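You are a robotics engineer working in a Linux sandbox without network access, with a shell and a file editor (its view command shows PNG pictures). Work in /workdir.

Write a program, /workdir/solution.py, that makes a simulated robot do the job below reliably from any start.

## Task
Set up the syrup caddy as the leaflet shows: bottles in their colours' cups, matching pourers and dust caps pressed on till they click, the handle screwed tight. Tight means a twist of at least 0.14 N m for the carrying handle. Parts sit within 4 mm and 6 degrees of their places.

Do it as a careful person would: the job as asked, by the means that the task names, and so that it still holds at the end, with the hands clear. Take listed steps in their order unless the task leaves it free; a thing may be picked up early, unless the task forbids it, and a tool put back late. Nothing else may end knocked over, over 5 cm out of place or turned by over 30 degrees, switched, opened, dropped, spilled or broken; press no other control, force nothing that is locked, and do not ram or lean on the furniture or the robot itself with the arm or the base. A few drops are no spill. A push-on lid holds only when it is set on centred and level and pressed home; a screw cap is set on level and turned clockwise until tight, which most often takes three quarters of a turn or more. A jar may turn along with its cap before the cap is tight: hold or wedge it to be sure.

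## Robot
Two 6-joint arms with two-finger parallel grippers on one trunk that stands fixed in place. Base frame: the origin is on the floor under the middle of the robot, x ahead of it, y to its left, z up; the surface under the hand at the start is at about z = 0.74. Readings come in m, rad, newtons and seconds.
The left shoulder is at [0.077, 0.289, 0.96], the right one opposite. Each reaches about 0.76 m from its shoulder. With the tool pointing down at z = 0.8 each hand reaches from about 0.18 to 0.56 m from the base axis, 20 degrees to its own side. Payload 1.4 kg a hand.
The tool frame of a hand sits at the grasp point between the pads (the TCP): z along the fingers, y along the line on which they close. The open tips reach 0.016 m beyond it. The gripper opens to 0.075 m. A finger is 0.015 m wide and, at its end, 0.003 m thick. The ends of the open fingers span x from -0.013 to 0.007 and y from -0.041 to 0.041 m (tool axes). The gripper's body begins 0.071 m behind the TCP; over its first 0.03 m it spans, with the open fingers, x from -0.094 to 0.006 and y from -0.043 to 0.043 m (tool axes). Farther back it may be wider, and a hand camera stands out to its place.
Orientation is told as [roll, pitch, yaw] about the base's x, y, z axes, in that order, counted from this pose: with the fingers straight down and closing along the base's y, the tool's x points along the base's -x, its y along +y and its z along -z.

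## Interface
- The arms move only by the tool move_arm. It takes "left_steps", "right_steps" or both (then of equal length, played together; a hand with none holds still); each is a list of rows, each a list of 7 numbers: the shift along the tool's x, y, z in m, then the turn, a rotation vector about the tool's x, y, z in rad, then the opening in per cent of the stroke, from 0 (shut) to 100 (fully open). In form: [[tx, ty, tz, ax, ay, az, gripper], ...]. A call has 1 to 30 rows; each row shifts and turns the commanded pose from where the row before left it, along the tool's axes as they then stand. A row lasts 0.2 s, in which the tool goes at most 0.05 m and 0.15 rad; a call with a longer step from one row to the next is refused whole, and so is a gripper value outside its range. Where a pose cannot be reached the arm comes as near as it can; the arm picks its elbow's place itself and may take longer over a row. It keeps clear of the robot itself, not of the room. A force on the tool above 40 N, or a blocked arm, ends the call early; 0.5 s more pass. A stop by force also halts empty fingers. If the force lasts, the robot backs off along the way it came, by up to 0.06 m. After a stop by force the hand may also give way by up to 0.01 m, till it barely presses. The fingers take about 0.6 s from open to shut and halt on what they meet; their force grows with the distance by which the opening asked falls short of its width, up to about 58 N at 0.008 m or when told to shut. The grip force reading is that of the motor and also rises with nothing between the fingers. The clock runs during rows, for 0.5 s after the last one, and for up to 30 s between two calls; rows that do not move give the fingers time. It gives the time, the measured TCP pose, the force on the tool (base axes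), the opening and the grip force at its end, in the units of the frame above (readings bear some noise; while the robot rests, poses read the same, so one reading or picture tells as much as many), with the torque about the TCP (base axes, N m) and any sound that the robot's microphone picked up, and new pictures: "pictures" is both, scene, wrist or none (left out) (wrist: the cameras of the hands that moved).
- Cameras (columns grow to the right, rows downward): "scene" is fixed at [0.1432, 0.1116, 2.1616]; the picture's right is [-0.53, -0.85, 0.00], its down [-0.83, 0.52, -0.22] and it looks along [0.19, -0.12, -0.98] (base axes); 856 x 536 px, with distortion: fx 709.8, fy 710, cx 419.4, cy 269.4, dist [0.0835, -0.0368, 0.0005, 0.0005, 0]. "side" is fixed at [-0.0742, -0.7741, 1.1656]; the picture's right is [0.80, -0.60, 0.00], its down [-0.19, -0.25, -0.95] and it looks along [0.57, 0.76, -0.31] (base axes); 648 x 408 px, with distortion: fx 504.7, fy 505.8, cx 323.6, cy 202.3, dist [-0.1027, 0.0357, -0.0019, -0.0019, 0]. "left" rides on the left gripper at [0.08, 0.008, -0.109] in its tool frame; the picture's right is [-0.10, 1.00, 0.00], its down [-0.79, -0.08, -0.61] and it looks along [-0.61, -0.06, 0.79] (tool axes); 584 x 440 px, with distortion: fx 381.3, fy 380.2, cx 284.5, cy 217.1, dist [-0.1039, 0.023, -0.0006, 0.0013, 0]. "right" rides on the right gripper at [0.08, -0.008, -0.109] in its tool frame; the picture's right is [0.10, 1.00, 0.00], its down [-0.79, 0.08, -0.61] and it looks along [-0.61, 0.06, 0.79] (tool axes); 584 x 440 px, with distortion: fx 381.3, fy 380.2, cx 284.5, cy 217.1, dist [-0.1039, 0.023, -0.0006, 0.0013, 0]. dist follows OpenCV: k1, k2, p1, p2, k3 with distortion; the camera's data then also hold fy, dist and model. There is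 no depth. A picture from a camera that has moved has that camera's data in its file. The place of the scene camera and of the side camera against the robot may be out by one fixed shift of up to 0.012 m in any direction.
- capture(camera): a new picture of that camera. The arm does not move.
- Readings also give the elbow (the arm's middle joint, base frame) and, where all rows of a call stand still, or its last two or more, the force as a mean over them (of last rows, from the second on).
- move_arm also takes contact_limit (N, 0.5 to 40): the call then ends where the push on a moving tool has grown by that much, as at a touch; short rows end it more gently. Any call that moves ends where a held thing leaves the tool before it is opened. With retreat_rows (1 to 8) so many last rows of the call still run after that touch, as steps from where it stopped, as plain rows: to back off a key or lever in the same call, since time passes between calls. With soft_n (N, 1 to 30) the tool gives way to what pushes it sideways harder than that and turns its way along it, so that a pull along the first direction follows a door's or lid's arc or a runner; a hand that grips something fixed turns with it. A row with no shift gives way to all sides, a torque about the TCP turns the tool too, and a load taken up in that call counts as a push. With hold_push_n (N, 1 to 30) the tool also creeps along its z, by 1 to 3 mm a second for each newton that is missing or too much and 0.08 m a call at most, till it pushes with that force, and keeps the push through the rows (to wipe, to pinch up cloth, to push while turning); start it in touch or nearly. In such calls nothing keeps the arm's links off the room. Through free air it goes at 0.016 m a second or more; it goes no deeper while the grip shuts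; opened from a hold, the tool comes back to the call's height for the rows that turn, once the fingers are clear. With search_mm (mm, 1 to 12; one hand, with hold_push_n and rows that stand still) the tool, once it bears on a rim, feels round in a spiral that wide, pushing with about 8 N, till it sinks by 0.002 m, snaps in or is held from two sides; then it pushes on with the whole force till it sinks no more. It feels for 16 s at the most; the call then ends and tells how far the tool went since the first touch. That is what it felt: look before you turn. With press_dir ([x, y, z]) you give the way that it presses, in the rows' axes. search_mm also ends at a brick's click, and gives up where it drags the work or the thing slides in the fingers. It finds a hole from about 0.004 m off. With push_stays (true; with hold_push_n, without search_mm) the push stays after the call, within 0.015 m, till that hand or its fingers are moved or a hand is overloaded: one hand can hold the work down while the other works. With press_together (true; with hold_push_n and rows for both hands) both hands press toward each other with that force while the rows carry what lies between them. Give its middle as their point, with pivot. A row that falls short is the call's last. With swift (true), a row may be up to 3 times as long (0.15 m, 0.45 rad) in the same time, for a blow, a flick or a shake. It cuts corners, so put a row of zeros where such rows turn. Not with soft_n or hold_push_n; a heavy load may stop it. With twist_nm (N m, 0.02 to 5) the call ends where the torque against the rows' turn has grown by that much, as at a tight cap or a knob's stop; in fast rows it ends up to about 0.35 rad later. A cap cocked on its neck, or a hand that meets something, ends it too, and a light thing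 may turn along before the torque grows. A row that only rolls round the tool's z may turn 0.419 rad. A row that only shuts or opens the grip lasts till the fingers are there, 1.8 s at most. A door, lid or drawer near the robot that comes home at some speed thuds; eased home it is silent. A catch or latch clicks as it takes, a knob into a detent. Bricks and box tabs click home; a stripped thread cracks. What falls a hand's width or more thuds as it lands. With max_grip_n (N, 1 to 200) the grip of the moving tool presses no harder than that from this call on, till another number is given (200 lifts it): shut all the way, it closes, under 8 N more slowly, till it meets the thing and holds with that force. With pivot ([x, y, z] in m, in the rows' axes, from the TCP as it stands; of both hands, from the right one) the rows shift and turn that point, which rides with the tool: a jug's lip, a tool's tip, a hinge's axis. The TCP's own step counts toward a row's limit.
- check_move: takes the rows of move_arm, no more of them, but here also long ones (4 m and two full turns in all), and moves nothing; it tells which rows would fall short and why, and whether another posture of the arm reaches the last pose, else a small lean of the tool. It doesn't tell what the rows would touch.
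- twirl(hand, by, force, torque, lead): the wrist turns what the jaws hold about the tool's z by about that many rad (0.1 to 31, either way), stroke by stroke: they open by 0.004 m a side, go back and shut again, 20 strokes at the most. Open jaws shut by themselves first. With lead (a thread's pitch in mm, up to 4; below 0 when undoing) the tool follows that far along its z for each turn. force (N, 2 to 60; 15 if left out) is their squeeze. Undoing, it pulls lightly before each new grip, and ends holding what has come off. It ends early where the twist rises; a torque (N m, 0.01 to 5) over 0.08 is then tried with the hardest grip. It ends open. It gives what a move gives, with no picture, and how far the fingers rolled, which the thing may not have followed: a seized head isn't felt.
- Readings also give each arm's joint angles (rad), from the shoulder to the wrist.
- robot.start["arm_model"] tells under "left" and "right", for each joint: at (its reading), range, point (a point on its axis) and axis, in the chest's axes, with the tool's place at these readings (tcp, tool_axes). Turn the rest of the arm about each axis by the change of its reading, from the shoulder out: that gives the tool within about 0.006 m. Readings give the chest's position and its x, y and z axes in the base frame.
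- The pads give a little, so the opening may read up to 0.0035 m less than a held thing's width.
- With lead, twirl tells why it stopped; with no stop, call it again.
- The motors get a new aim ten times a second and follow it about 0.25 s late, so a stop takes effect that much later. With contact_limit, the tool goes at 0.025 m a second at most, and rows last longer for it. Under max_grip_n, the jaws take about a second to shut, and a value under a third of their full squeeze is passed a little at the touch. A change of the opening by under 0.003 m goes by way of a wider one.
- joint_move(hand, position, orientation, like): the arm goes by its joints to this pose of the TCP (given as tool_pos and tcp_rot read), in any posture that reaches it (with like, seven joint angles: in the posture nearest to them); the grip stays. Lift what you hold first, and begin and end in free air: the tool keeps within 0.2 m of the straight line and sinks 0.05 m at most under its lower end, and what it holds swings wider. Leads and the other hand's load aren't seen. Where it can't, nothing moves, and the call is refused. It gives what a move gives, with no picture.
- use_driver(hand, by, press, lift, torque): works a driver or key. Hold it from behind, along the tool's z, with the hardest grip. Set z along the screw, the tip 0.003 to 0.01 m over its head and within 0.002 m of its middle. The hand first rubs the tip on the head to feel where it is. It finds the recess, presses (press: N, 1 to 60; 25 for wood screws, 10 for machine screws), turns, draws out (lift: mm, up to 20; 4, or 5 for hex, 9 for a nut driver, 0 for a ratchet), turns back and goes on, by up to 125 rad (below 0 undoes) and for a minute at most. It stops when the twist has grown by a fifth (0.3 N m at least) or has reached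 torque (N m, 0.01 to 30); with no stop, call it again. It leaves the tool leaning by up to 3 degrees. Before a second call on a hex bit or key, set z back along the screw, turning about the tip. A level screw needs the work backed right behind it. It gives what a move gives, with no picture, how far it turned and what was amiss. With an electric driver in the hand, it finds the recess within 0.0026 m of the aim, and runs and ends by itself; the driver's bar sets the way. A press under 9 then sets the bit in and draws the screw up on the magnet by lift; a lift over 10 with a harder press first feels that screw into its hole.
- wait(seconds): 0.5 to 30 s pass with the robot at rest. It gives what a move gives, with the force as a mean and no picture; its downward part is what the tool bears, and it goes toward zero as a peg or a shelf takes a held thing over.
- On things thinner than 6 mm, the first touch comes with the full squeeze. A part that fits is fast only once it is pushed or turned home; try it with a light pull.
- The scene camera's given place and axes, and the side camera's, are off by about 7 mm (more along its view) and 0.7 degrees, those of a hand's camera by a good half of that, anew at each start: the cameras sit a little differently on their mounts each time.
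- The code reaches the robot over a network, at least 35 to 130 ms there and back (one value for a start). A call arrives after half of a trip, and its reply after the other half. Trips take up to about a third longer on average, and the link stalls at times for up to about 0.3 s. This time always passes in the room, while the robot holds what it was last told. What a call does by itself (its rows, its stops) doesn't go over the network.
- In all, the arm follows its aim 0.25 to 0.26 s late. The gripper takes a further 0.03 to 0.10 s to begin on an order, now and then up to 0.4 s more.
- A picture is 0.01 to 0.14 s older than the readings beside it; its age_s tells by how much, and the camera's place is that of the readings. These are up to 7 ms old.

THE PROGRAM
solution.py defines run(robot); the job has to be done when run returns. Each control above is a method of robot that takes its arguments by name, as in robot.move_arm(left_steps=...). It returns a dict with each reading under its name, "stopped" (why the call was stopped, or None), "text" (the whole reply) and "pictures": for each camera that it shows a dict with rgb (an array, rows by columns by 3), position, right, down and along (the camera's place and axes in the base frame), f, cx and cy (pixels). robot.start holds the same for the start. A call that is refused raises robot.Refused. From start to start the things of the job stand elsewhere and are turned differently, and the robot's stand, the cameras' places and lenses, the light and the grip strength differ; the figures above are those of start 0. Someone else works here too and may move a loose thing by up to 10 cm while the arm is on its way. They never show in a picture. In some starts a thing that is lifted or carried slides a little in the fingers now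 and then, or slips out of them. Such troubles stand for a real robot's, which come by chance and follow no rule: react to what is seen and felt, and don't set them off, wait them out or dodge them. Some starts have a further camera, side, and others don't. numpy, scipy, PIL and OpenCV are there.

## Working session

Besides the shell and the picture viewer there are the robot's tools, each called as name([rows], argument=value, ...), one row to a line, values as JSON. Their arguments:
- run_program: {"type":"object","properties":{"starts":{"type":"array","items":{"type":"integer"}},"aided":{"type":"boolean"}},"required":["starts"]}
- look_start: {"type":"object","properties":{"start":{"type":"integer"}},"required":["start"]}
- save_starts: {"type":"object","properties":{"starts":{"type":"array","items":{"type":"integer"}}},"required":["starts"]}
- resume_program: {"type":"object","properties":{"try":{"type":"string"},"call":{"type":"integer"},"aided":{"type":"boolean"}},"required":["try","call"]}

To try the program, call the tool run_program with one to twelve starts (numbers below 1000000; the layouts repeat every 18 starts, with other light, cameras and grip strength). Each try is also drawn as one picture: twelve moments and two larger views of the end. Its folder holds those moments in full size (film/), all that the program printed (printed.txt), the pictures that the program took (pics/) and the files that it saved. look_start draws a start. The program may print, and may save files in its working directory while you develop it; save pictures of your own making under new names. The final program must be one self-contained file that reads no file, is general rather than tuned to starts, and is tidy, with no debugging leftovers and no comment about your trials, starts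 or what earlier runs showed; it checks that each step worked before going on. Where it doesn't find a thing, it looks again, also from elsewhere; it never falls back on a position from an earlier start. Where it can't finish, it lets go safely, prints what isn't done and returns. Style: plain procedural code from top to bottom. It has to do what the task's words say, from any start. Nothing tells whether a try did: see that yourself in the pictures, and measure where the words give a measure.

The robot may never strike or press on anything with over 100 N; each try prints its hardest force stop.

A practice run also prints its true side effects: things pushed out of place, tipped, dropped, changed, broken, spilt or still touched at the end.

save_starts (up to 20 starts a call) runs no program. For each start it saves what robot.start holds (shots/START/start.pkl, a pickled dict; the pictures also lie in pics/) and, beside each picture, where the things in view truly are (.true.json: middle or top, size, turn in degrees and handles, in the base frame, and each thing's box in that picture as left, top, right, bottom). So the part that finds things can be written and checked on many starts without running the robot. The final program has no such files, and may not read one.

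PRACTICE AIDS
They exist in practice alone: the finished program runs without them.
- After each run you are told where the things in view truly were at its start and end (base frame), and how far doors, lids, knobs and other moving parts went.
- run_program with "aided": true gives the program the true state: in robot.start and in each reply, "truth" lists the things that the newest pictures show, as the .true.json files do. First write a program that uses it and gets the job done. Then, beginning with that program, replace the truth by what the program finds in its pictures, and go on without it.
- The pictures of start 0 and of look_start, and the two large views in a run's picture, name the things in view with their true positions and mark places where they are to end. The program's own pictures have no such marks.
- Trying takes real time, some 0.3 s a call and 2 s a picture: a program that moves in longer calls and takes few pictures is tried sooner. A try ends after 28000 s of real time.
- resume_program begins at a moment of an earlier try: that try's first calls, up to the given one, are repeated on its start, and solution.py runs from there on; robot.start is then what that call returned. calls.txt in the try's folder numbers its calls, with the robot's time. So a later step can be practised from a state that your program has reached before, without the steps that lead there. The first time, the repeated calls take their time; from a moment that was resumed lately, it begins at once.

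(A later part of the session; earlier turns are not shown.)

View /workdir/v/a.png

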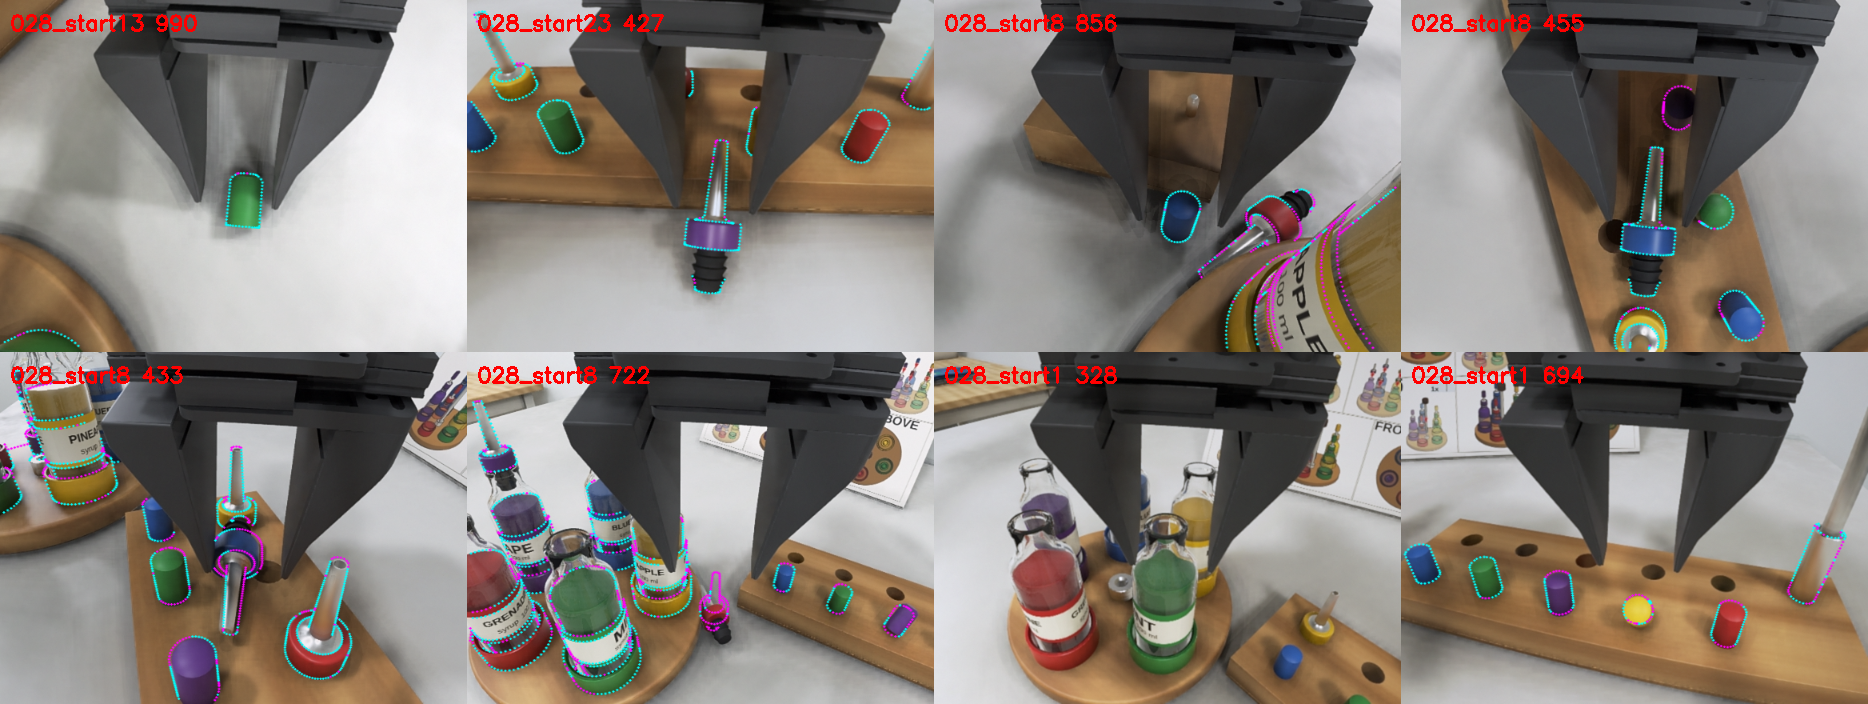

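```bash
cd /workdir && cp final_v1.py solution.py && wc -l src/*.py && cat src/a_head.py src/c_motion.py
```

```text
  323 src/a_head.py
  584 src/b_vision.py
  209 src/c_motion.py
  712 src/d_skills.py
   97 src/e_job.py
   90 src/z_dev.py
 2015 total
"""Sets up the syrup caddy in the leaflet's order: bottles, pourers, dust caps, handle.

Every part of the kit is round, so it is described by its profile. One Kalman filter holds the
poses of all parts together with the errors of the arms and the cameras, and each picture refines
it by matching the parts' outlines. Lengths are in m and angles in rad unless told otherwise.
"""
import cv2
import numpy as np
from scipy.ndimage import gaussian_filter1d
from scipy.optimize import linear_sum_assignment
from scipy.spatial.transform import Rotation

MM = 0.001
DEG = np.pi / 180
UP = np.array([0.0, 0.0, 1.0])
TOOL_DOWN = np.diag([-1.0, 1.0, -1.0])
HANDS = {"left": 1, "right": -1}
TABLE = 0.74
COLOURS = ["red", "green", "yellow", "blue", "purple"]

# Paints that are told by colour: lowest and highest hue (degrees) and least saturation.
PAINTS = {"red": (-20, 15, 0.4), "green": (75, 165, 0.25), "yellow": (36.5, 68, 0.55),
          "blue": (195, 244, 0.3), "purple": (252, 318, 0.22),
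          "red syrup": (-22, 17, 0.24), "green syrup": (70, 170, 0.13), "yellow syrup": (35, 68, 0.3),
          "blue syrup": (195, 244, 0.2), "purple syrup": (252, 325, 0.13),
          "wood": (17, 38, 0.3), "knob": (-10, 34, 0.18)}

# Profiles in mm: radius, height and the paint up to the next point. "own" is the part's colour,
# "plain" shows by its contrast alone, and "glass" only hides what is behind it.
SHAPES = {
    "caddy": [[(106, 0, None), (106, 18, None), (104.7, 20.9, "wood"), (102, 22, "wood"), (0, 22, None)],
              [(11.7, 22, None), (11.7, 35.6, "plain"), (5.9, 35.6, None), (4, 33.6, None)]],
    "cup": [[(27.1, 0, "own"), (27.2, 21.2, "own"), (26.9, 21.6, "own"), (24.4, 21.6, "own"),
             (23.2, 19.6, "own"), (23.2, 0, None)]],
    "bottle": [[(19, 3.6, "own syrup"), (19.7, 83.1, "own syrup"), (0, 83.1, None)],
               [(22.3, 29.1, "own"), (22.3, 32.8, "plain"), (22.3, 59.1, "own"), (22.3, 65.2, None)],
               [(0, 0, "glass"), (22, 0, "glass"), (22, 88, "glass"), (11.2, 108, "glass"),
                (12, 122, "glass"), (9, 122, None)]],
    "pourer": [[(0, 0, "plain"), (5.7, 0, "plain"), (6.1, 3.5, "plain"), (7.9, 6.5, None), (7.9, 19.8, None),
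                (12.5, 19.8, "own"), (12.6, 30.4, "own"), (12.2, 31.2, "own"), (8.9, 31.4, "plain"),
                (4.7, 33, "plain"), (2.85, 69.5, "plain"), (0, 70, None)]],
    "cap": [[(0, 0, "own"), (7.9, 0, "own"), (7.7, 22.4, "own"), (5, 24.7, "own"), (0, 25, None)]],
    "handle": [[(0, 0, None), (3.9, 0, None), (3.9, 11.5, None), (5.9, 11.5, None), (5.9, 181, None),
                (9.9, 181, "knob"), (16.5, 184.2, "knob"), (16.5, 205.5, None), (8, 211, None), (0, 212, None)]],
    "sleeve": [[(9.4, 25, "plain"), (9.4, 79, "plain"), (7.5, 79, None)]],
    "rack": [],
}
# The room that each part takes up, as cylinders in mm: radius, foot and top.
SOLIDS = {"caddy": [(106, 0, 22), (12, 22, 36)], "cup": [(27.3, 0, 22)],
          "bottle": [(22.3, 0, 95), (18, 95, 105), (12.5, 105, 122)],
          "pourer": [(9, 0, 20), (12.6, 20, 32), (4.7, 32, 70)], "cap": [(8, 0, 25)],
          "handle": [(6, 0, 178), (17, 178, 212)], "sleeve": [(9.4, 25, 79)], "rack": [],
          "hand": [(66, -100, 16), (48, -300, -100)], "camera": [(28, -28, 12)]}
# The weights (N) of the parts that are heavy enough to sag an arm.
WEIGHTS = {"bottle": 2.2, "handle": 2.2}
CUP_CIRCLE = 68 * MM
CADDY_RADIUS = 106 * MM
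PITCH = 1.25 * MM
RACK_SIZE = np.array([325, 96, 30]) * MM
RACK_PITCH = 52 * MM
RACK_ROWS = {"pourer": 25 * MM, "cap": -25 * MM}
RACK_HEIGHTS = {"pourer": 10 * MM, "cap": 30 * MM, "handle": 5 * MM, "sleeve": 5 * MM}

# A finger's sections in mm, tool axes: z, least x and thickness. Its back lies at x = 7.
FINGER = [(16, 2, 3), (0, -9, 6.5), (-20, -27, 11.5), (-40, -52, 19), (-62, -92, 26)]
FINGERTIP = np.array([4.5, 1.5, 16.3]) * MM
STROKE = 0.075
JOINT_STIFFNESS = np.array([200, 200, 200, 17, 10, 10])  # N m per rad

# What is known so far: the arms by hand, the filter's nodes by name, and its covariance.
ARM = {}
NODE = {}
FILTER = {}


class Trouble(Exception):
    """A step did not work."""


# ---------------------------------------------------------------- geometry

def unit(v):
    return v / np.maximum(np.linalg.norm(v, axis=-1, keepdims=True), 1e-12)


def turn(vector):
    return cv2.Rodrigues(np.array(vector, float))[0]


def turn_vector(matrix):
    return Rotation.from_matrix(matrix).as_rotvec()


def squared(axes):
    """The rotation nearest to three rounded axes."""
    return Rotation.from_matrix(np.transpose(axes)).as_matrix()


def heading(angle):
    return np.array([np.cos(angle), np.sin(angle), 0.0])


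def frame(place=(0, 0, 0), axes=np.eye(3)):
    pose = np.eye(4)
    pose[:3, :3], pose[:3, 3] = axes, place
    return pose


def inverse(pose):
    return frame(-pose[:3, 3] @ pose[:3, :3], pose[:3, :3].T)


def carry(pose, points):
    return np.asarray(points) @ pose[:3, :3].T + pose[:3, 3]


def raised(pose, height):
    return frame(height * UP) @ pose


def gap(start, end):
    """Shift and turn, in base axes, that lead from one pose to another."""
    return np.r_[end[:3, 3] - start[:3, 3], turn_vector(end[:3, :3] @ start[:3, :3].T)]


def nudged(pose, step):
    return frame(pose[:3, 3] + step[:3], turn(step[3:]) @ pose[:3, :3])


def adjoint(pose):
    """Maps a small motion in a pose's own axes to one about the base's origin."""
    axes = pose[:3, :3]
    return np.block([[axes, np.cross(pose[:3, 3], axes.T).T], [np.zeros((3, 3)), axes]])


def tool_pose(place, yaw, lean):
    """The tool closing along a level line, its fingers leaning out from straight down."""
    return frame(place, turn(yaw * UP) @ turn([0, -lean, 0]) @ TOOL_DOWN)


def tilt(pose):
    return np.arccos(np.clip(pose[2, 2], -1, 1))


# ---------------------------------------------------------------- the arms' kinematics

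def forward(hand, joints):
    """The tool's pose, and how it moves with each joint."""
    arm = ARM[hand]
    axes, origin, points, lines = np.eye(3), np.zeros(3), [], []
    for point, line, angle in zip(arm["points"], arm["lines"], joints - arm["at"]):
        points.append(axes @ point + origin)
        lines.append(axes @ line)
        axes = axes @ turn(line * angle)
        origin = points[-1] - axes @ point
    pose = frame(origin, axes) @ arm["tool"]
    return pose, np.hstack([np.cross(lines, pose[:3, 3] - points), lines]).T


def solve_joints(hand, goal):
    """The joints' readings at a true pose, or None unless it lies well within the arm's reach."""
    joints, weight = ARM[hand]["joints"], np.array([1, 1, 1, 0.3, 0.3, 0.3])
    low, high = np.minimum(ARM[hand]["limits"][0], joints), np.maximum(ARM[hand]["limits"][1], joints)
    for _ in range(12):
        pose, moves = forward(hand, joints + ARM[hand]["offsets"])
        miss, moves = gap(pose, goal) * weight, moves * weight[:, None]
        if np.linalg.norm(miss) < 0.05 * MM:
            return joints
        step = np.linalg.solve(moves.T @ moves + 1e-5 * np.eye(6), moves.T @ miss)
        joints = np.clip(joints + step / max(1, abs(step).max() / 0.5), low, high)
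    return None


# ---------------------------------------------------------------- the filter
# A node is a pose relative to its parent, with six error terms: shift and turn in its own axes.

def add_node(name, parent, pose, spread, kind=None, colour=""):
    if name not in NODE:
        size = len(FILTER["cov"])
        FILTER["cov"] = np.pad(FILTER["cov"], (0, 6))
        NODE[name] = {"slot": slice(size, size + 6), "kind": kind, "colour": colour}
    NODE[name].update(parent=parent, pose=pose)
    slot = NODE[name]["slot"]
    FILTER["cov"][slot, :] = FILTER["cov"][:, slot] = 0
    loosen(name, spread)


def spread_of(level=0.0, height=0.0, lean=0.0, spin=0.0):
    """Standard deviations of a node from mm and degrees."""
    return np.array([level * MM, level * MM, height * MM, lean * DEG, lean * DEG, spin * DEG])


def loosen(name, spread, about=None):
    """Makes a node less certain, in its own axes or in those of another pose."""
    ways = np.diag(spread) if about is None else adjoint(inverse(pose_of(name)) @ about) * spread
    slot = NODE[name]["slot"]
    FILTER["cov"][slot, slot] += ways @ ways.T


def pose_of(name):
    if name is None:
        return np.eye(4)
    above = ARM[name]["flange"] if name in ARM else pose_of(NODE[name]["parent"])
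    return above @ NODE[name]["pose"]


def place_of(name):
    return pose_of(name)[:3, 3]


def lineage(name):
    return [] if name is None else [name] + lineage(NODE[name]["parent"])


def things():
    return [name for name in NODE if NODE[name]["kind"]]


def riders(bearer):
    """The things that move with a hand or with a thing, that one included."""
    return [name for name in things() if bearer in lineage(name)]


def motion_of(name):
    """How a node moves in the base frame with each of the filter's error terms."""
    moves = np.zeros((6, len(FILTER["cov"])))
    for link in lineage(name):
        moves[:, NODE[link]["slot"]] = adjoint(pose_of(link))
        if link in ARM:
            moves[:, NODE[link + " joints"]["slot"]] = ARM[link]["moves"]
    return moves


def place_flange(hand):
    """Where the hand is by its readings and the joints' estimated offsets."""
    arm = ARM[hand]
    pose, moves = forward(hand, arm["joints"] + arm["offsets"])
    arm["flange"] = pose @ inverse(forward(hand, arm["joints"])[0]) @ arm["read"]
    arm["moves"] = adjoint(frame(pose[:3, 3])) @ moves


def correct(step):
    for node in NODE.values():
        part = step[node["slot"]]
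        node["pose"] = node["pose"] @ frame(part[:3], turn(part[3:]))
    for hand, arm in ARM.items():
        arm["offsets"] = arm["offsets"] + step[NODE[hand + " joints"]["slot"]]
        place_flange(hand)


def attach(name, parent):
    """From now on the node rides with another parent."""
    pose, node = pose_of(name), NODE[name]
    change = np.eye(len(FILTER["cov"]))
    change[node["slot"]] = adjoint(inverse(pose)) @ (motion_of(name) - motion_of(parent))
    FILTER["cov"] = change @ FILTER["cov"] @ change.T
    node.update(parent=parent, pose=inverse(pose_of(parent)) @ pose)


def weigh_in(information, pull, done):
    """One pass of the iterated update. Gives the whole correction and the covariance after it."""
    cov = FILTER["cov"]
    cov = np.linalg.solve(np.eye(len(cov)) + cov @ information, cov)
    total = cov @ (pull + information @ done)
    correct(total - done)
    return total, (cov + cov.T) / 2


def tell(rates, misses, spread):
    """Tells the filter how far some linear functions of its error terms are off."""
    rates = np.array(rates) / spread
    FILTER["cov"] = weigh_in(rates.T @ rates, rates.T @ misses / spread, np.zeros(rates.shape[1]))[1]


def take_readings(reply):
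    """Keeps a reply's readings. What the offsets leave unexplained fades as an arm moves."""
    for hand, arm in ARM.items():
        joints = np.array(reply[hand + "_joint angles"])[arm["used"]]
        way = np.linalg.norm(joints - arm["joints"])
        axes = Rotation.from_euler("xyz", reply[hand + "_tcp_rot"]).as_matrix() @ TOOL_DOWN
        arm.update(joints=joints, read=frame(reply[hand + "_tool_pos"], axes),
                   opening=reply[hand + "_opening"], torque=np.array(reply[hand + "_torque"]),
                   force=np.array(reply.get(hand + "_mean force", reply[hand + "_ft_force"])))
        place_flange(hand)
        if way > 0.004:
            node, kept = NODE[hand], np.exp(-0.01 - way / 1.5)
            node["pose"] = nudged(np.eye(4), kept * gap(np.eye(4), node["pose"]))
            FILTER["cov"][node["slot"], :] *= kept
            FILTER["cov"][:, node["slot"]] *= kept
            loosen(hand, spread_of(1, 1, 0.25, 0.25) * np.sqrt(1 - kept ** 2))


def begin(start):
    """Sets up the arms' models and the filter."""
    for table in (ARM, NODE, FILTER):
        table.clear()
    FILTER["cov"] = np.zeros((0, 0))
    chest = frame(start["chest position"], squared(start["chest axes"]))
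    for hand in HANDS:
        model = start["arm_model"][hand]
        low, high = np.array(model["range"]).T
        used = high > low
        low, high = low[used] + 0.08, high[used] - 0.08
        low[2], high[3] = max(low[2], 0.55), high[3] - 0.07
        ARM[hand] = {"used": used, "limits": (low, high), "at": np.array(model["at"])[used],
                     "points": carry(chest, model["point"])[used],
                     "lines": unit(np.array(model["axis"])[used] @ chest[:3, :3].T),
                     "tool": chest @ frame(model["tcp"], squared(model["tool_axes"])),
                     "joints": np.array(start[hand + "_joint angles"])[used],
                     "offsets": np.zeros(6), "grip": STROKE}
    take_readings(start)
    add_node("scene camera", None, camera_pose(start["pictures"]["scene"]), spread_of(11, 15, 0.7, 0.7))
    for hand, arm in ARM.items():
        arm["aim"] = arm["read"]
        mount = inverse(arm["read"]) @ camera_pose(start["pictures"][hand])
        add_node(hand + " joints", None, np.eye(4), np.full(6, 0.04))
        add_node(hand, None, np.eye(4), spread_of(1, 1, 0.25, 0.25))
        add_node(hand + " camera", hand, mount, spread_of(3, 6, 0.4, 0.4))
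        # The joints' offsets turn the tool by degrees but shift it by millimetres only.
        shifts, slot = forward(hand, arm["joints"])[1][:3] / (8 * MM), NODE[hand + " joints"]["slot"]
        FILTER["cov"][slot, slot] = np.linalg.inv(np.eye(6) / 0.04 ** 2 + shifts.T @ shifts)




# ---------------------------------------------------------------- room to move

# The room wanted around a moving hand and its load.
ROOM = 18 * MM


def hull(hand, opening):
    """Points all over a hand, in tool axes."""
    points = []
    for piece in hand_pieces(hand, opening):
        block = piece.reshape(2, 2, 2, 3)
        for axis in range(3):
            near, far = np.moveaxis(block, axis, 0)
            block = np.linspace(near, far, 2 + int(abs(far - near).max() / (12 * MM)), axis=axis)
        points.append(block.reshape(-1, 3))
    return np.vstack(points)


def skin(name):
    """Points all over a part, in its own frame."""
    return np.vstack([circle(radius, 12, height * UP) for radius, foot, top in SOLIDS[NODE[name]["kind"]]
                      for height in np.linspace(foot, top, 2 + int((top - foot) / 15))]) * MM


def loaded_hull(hand, opening):
    return np.vstack([hull(hand, opening)] + [carry(NODE[name]["pose"], skin(name)) for name in riders(hand)])


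def lowest(name, pose):
    return min(carry(pose, skin(name)), key=lambda point: point[2])


def obstacles(hand, spared=()):
    """The other hand and the things that this one doesn't hold, each as its kind and the inverse of its pose."""
    other, = set(HANDS) - {hand}
    around = [(NODE[name]["kind"], pose_of(name)) for name in things() if name not in [*spared, *riders(hand)]]
    around += [("hand", pose_of(other) @ frame([-44 * MM, 0, 0])), ("camera", pose_of(other + " camera"))]
    return [(kind, inverse(pose)) for kind, pose in around]


def clearance(points, around):
    """How near some points come to the table or to any obstacle, as far as that matters."""
    least = min(points[:, 2].min() - TABLE, 2 * ROOM)
    middle = points.mean(0)
    extent = np.linalg.norm(points - middle, axis=1).max()
    for kind, back in around:
        if kind not in ("rack", "caddy", "hand") and np.hypot(*carry(back, middle)[:2]) > extent + least + 30 * MM:
            continue
        local = carry(back, points)
        if kind == "rack":
            outside = abs(local - UP * RACK_SIZE[2] / 2) - RACK_SIZE / 2
            least = min(least, (np.linalg.norm(np.maximum(outside, 0), axis=1) + np.minimum(outside.max(1), 0)).min())
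        away = np.hypot(local[:, 0], local[:, 1])
        for radius, foot, top in SOLIDS[kind]:
            if away.min() - radius * MM < least:
                out, over = away - radius * MM, abs(local[:, 2] - (foot + top) * MM / 2) - (top - foot) * MM / 2
                least = min(least, np.where((out > 0) & (over > 0), np.hypot(out, over), np.maximum(out, over)).min())
    return least


def bearing_of(hand, place):
    away = place - ARM[hand]["points"][0]
    return np.arctan2(away[1], away[0])


def reachable(hand, pose):
    """Whether the arm gets to a pose, with its camera clear of its foot and of the plate that it stands on."""
    joints = solve_joints(hand, pose)
    if joints is None:
        return False
    x, y, z = carry(forward(hand, joints)[0], NODE[hand + " camera"]["pose"][:3, 3]) - ARM[hand]["points"][0]
    return (x > 0.135 or z > -0.045) and (np.hypot(x, y) > 0.102 or z > 0.11)


def can_rise(hand, pose, height):
    return reachable(hand, pose) and reachable(hand, raised(pose, height))


def drawn_in(hand, pose):
    """The pose, moved toward the shoulder as far as the arm's reach asks for."""
    for _ in range(25):
        if solve_joints(hand, pose) is not None:
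            break
        pose = frame(-10 * MM * heading(bearing_of(hand, pose[:3, 3]))) @ pose
    return pose


def short_of(hand, pose, back, up):
    """A pose within reach that lies so many mm back along the fingers and up from another."""
    return drawn_in(hand, raised(pose @ frame(-back * MM * UP), up * MM))


def between(start, end, step):
    """Poses along the straight way, at most a step apart. A turn counts with a lever of 0.3 m."""
    way = gap(start, end)
    count = int(max(np.linalg.norm(way[:3]), 0.3 * np.linalg.norm(way[3:])) / step) + 1
    return [nudged(start, way * (k + 1) / count) for k in range(count)]


def plain_ways(hand, start, goal):
    """Ways to a goal, the lowest first: straight, over a height, or there also bent toward the shoulder."""
    yield [goal]
    for height in np.arange(max(start[2, 3], goal[2, 3]), TABLE + 0.46, 20 * MM):
        first, last = (drawn_in(hand, raised(pose, height - pose[2, 3])) for pose in (start, goal))
        yield [first, last, goal]
        for share in (0, 0.5, 1):
            bend = nudged(first, share * gap(first, last))
            yield [first, frame(-70 * MM * heading(bearing_of(hand, bend[:3, 3]))) @ bend, last, goal]


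def plan_way(hand, goal):
    """Poses that lead to a goal past everything, with what the hand holds."""
    start, around = pose_of(hand), obstacles(hand)
    points = loaded_hull(hand, max(ARM[hand]["opening"], ARM[hand]["grip"]))
    ends = [(pose[:3, 3], clearance(carry(pose, points), around)) for pose in (start, goal)]

    def better(best, way):
        """Of the best so far and another way, the one that lacks the lesser share of the room wanted."""
        lack, poses = 0, [pose for pair in zip([start] + way, way) for pose in between(*pair, 15 * MM)]
        for pose in poses:
            wanted = min([ROOM] + [room - 2 * MM + 0.1 * np.linalg.norm(pose[:3, 3] - end) for end, room in ends])
            lack = max(lack, (wanted - clearance(carry(pose, points), around)) / (max(wanted, 0) + 4 * MM))
            if lack > best[0] - 0.02:
                return best
        return (lack, way) if all(reachable(hand, pose) for pose in way + poses[3:]) else best

    best, chance = (np.inf, [goal]), np.random.default_rng(0)
    for way in plain_ways(hand, start, goal):
        best = better(best, way)
        if best[0] < 0.05:
            break
    for _ in range(300):
        if best[0] > 0.2:
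            bends = [nudged(pose, chance.normal(size=6) * spread_of(15, 12, 0, 5)) for pose in best[1][:-1]]
            best = better(best, bends + [goal])
    note("way", hand, round(best[0], 2), [p[:3, 3].round(3).tolist() for p in best[1]])  # dbg
    if best[0] > 0.6:
        raise Trouble(f"the {hand} hand has no free way")
    return best[1]


# ---------------------------------------------------------------- moving

def command(robot, hand, aims, step=10 * MM, **options):
    """Leads the commanded pose through some poses, a step to a row. Gives the replies' text."""
    arm, rows, text = ARM[hand], [], ""
    for aim in aims + [aims[-1]]:
        for pose in between(arm["aim"], aim, step):
            row = gap(arm["aim"], pose).reshape(2, 3) @ arm["aim"][:3, :3]
            rows.append(row.ravel().tolist() + [100 * arm["grip"] / STROKE])
            arm["aim"] = nudged(arm["aim"], gap(arm["aim"], pose))
    for first in range(0, len(rows), 30):
        reply = robot.move_arm(**{hand + "_steps": rows[first:first + 30]}, **options)
        take_readings(reply)
        text += reply["text"]
        if reply["stopped"] or "out of reach" in reply["text"]:
            arm["aim"] = arm["read"]
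            raise Trouble(f"the {hand} arm stopped: {reply['stopped'] or 'out of reach'}")
    return text


def aim_for(hand, pose):
    """The pose to command for a true one, allowing for the joints' offsets and for the hand's load."""
    joints, weight = solve_joints(hand, pose), sum(WEIGHTS.get(NODE[name]["kind"], 0) for name in riders(hand))
    if joints is None:
        raise Trouble(f"out of the {hand} arm's reach")
    return forward(hand, joints + weight * forward(hand, joints)[1][2] / JOINT_STIFFNESS)[0]


def move(robot, hand, poses, step=10 * MM, **options):
    return command(robot, hand, [aim_for(hand, pose) for pose in poses], step, **options)


def travel(robot, hand, goal):
    move(robot, hand, plan_way(hand, goal), 25 * MM if riders(hand) else 40 * MM)


def shift(robot, hand, way, about=None):
    """Moves the commanded pose by a shift and by a turn about some point."""
    pivot = frame(ARM[hand]["aim"][:3, 3] + (0 if about is None else about - place_of(hand)))
    return command(robot, hand, [nudged(pivot, way) @ inverse(pivot) @ ARM[hand]["aim"]], 5 * MM)


def settle(robot, hand, goal, point, tolerance):
    """Corrects what friction leaves over, till a point of the tool is where the goal has it."""
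    for _ in range(7):
        miss = gap(pose_of(hand) @ frame(point), goal @ frame(point))
        if np.linalg.norm(miss * [1, 1, 0.5, 0.03, 0.03, 0.01]) < tolerance:
            break
        if np.linalg.norm(miss[:3]) > 15 * MM or np.linalg.norm(ARM[hand]["force"]) > 18:
            raise Trouble(f"something holds the {hand} hand off")
        shift(robot, hand, 0.8 * miss, carry(pose_of(hand), point))
    note("settled", _, (miss * 1e3).round(1))  # dbg


def set_grip(robot, hand, opening, force=200):
    ARM[hand]["grip"] = opening
    return command(robot, hand, [ARM[hand]["aim"]], max_grip_n=force)


def park(robot, hand):
    goal, arm = tool_pose([0.25, 0.42 * HANDS[hand], 1.03], 0, 20 * DEG), ARM[hand]
    if len(between(pose_of(hand), goal, 30 * MM)) > 1:
        travel(robot, hand, goal)
    # An empty hand in free air is close to its command, whatever a stop has made of that.
    if not riders(hand) and len(between(arm["read"], arm["aim"], 10 * MM)) > 1:
        arm["aim"] = arm["read"]
```

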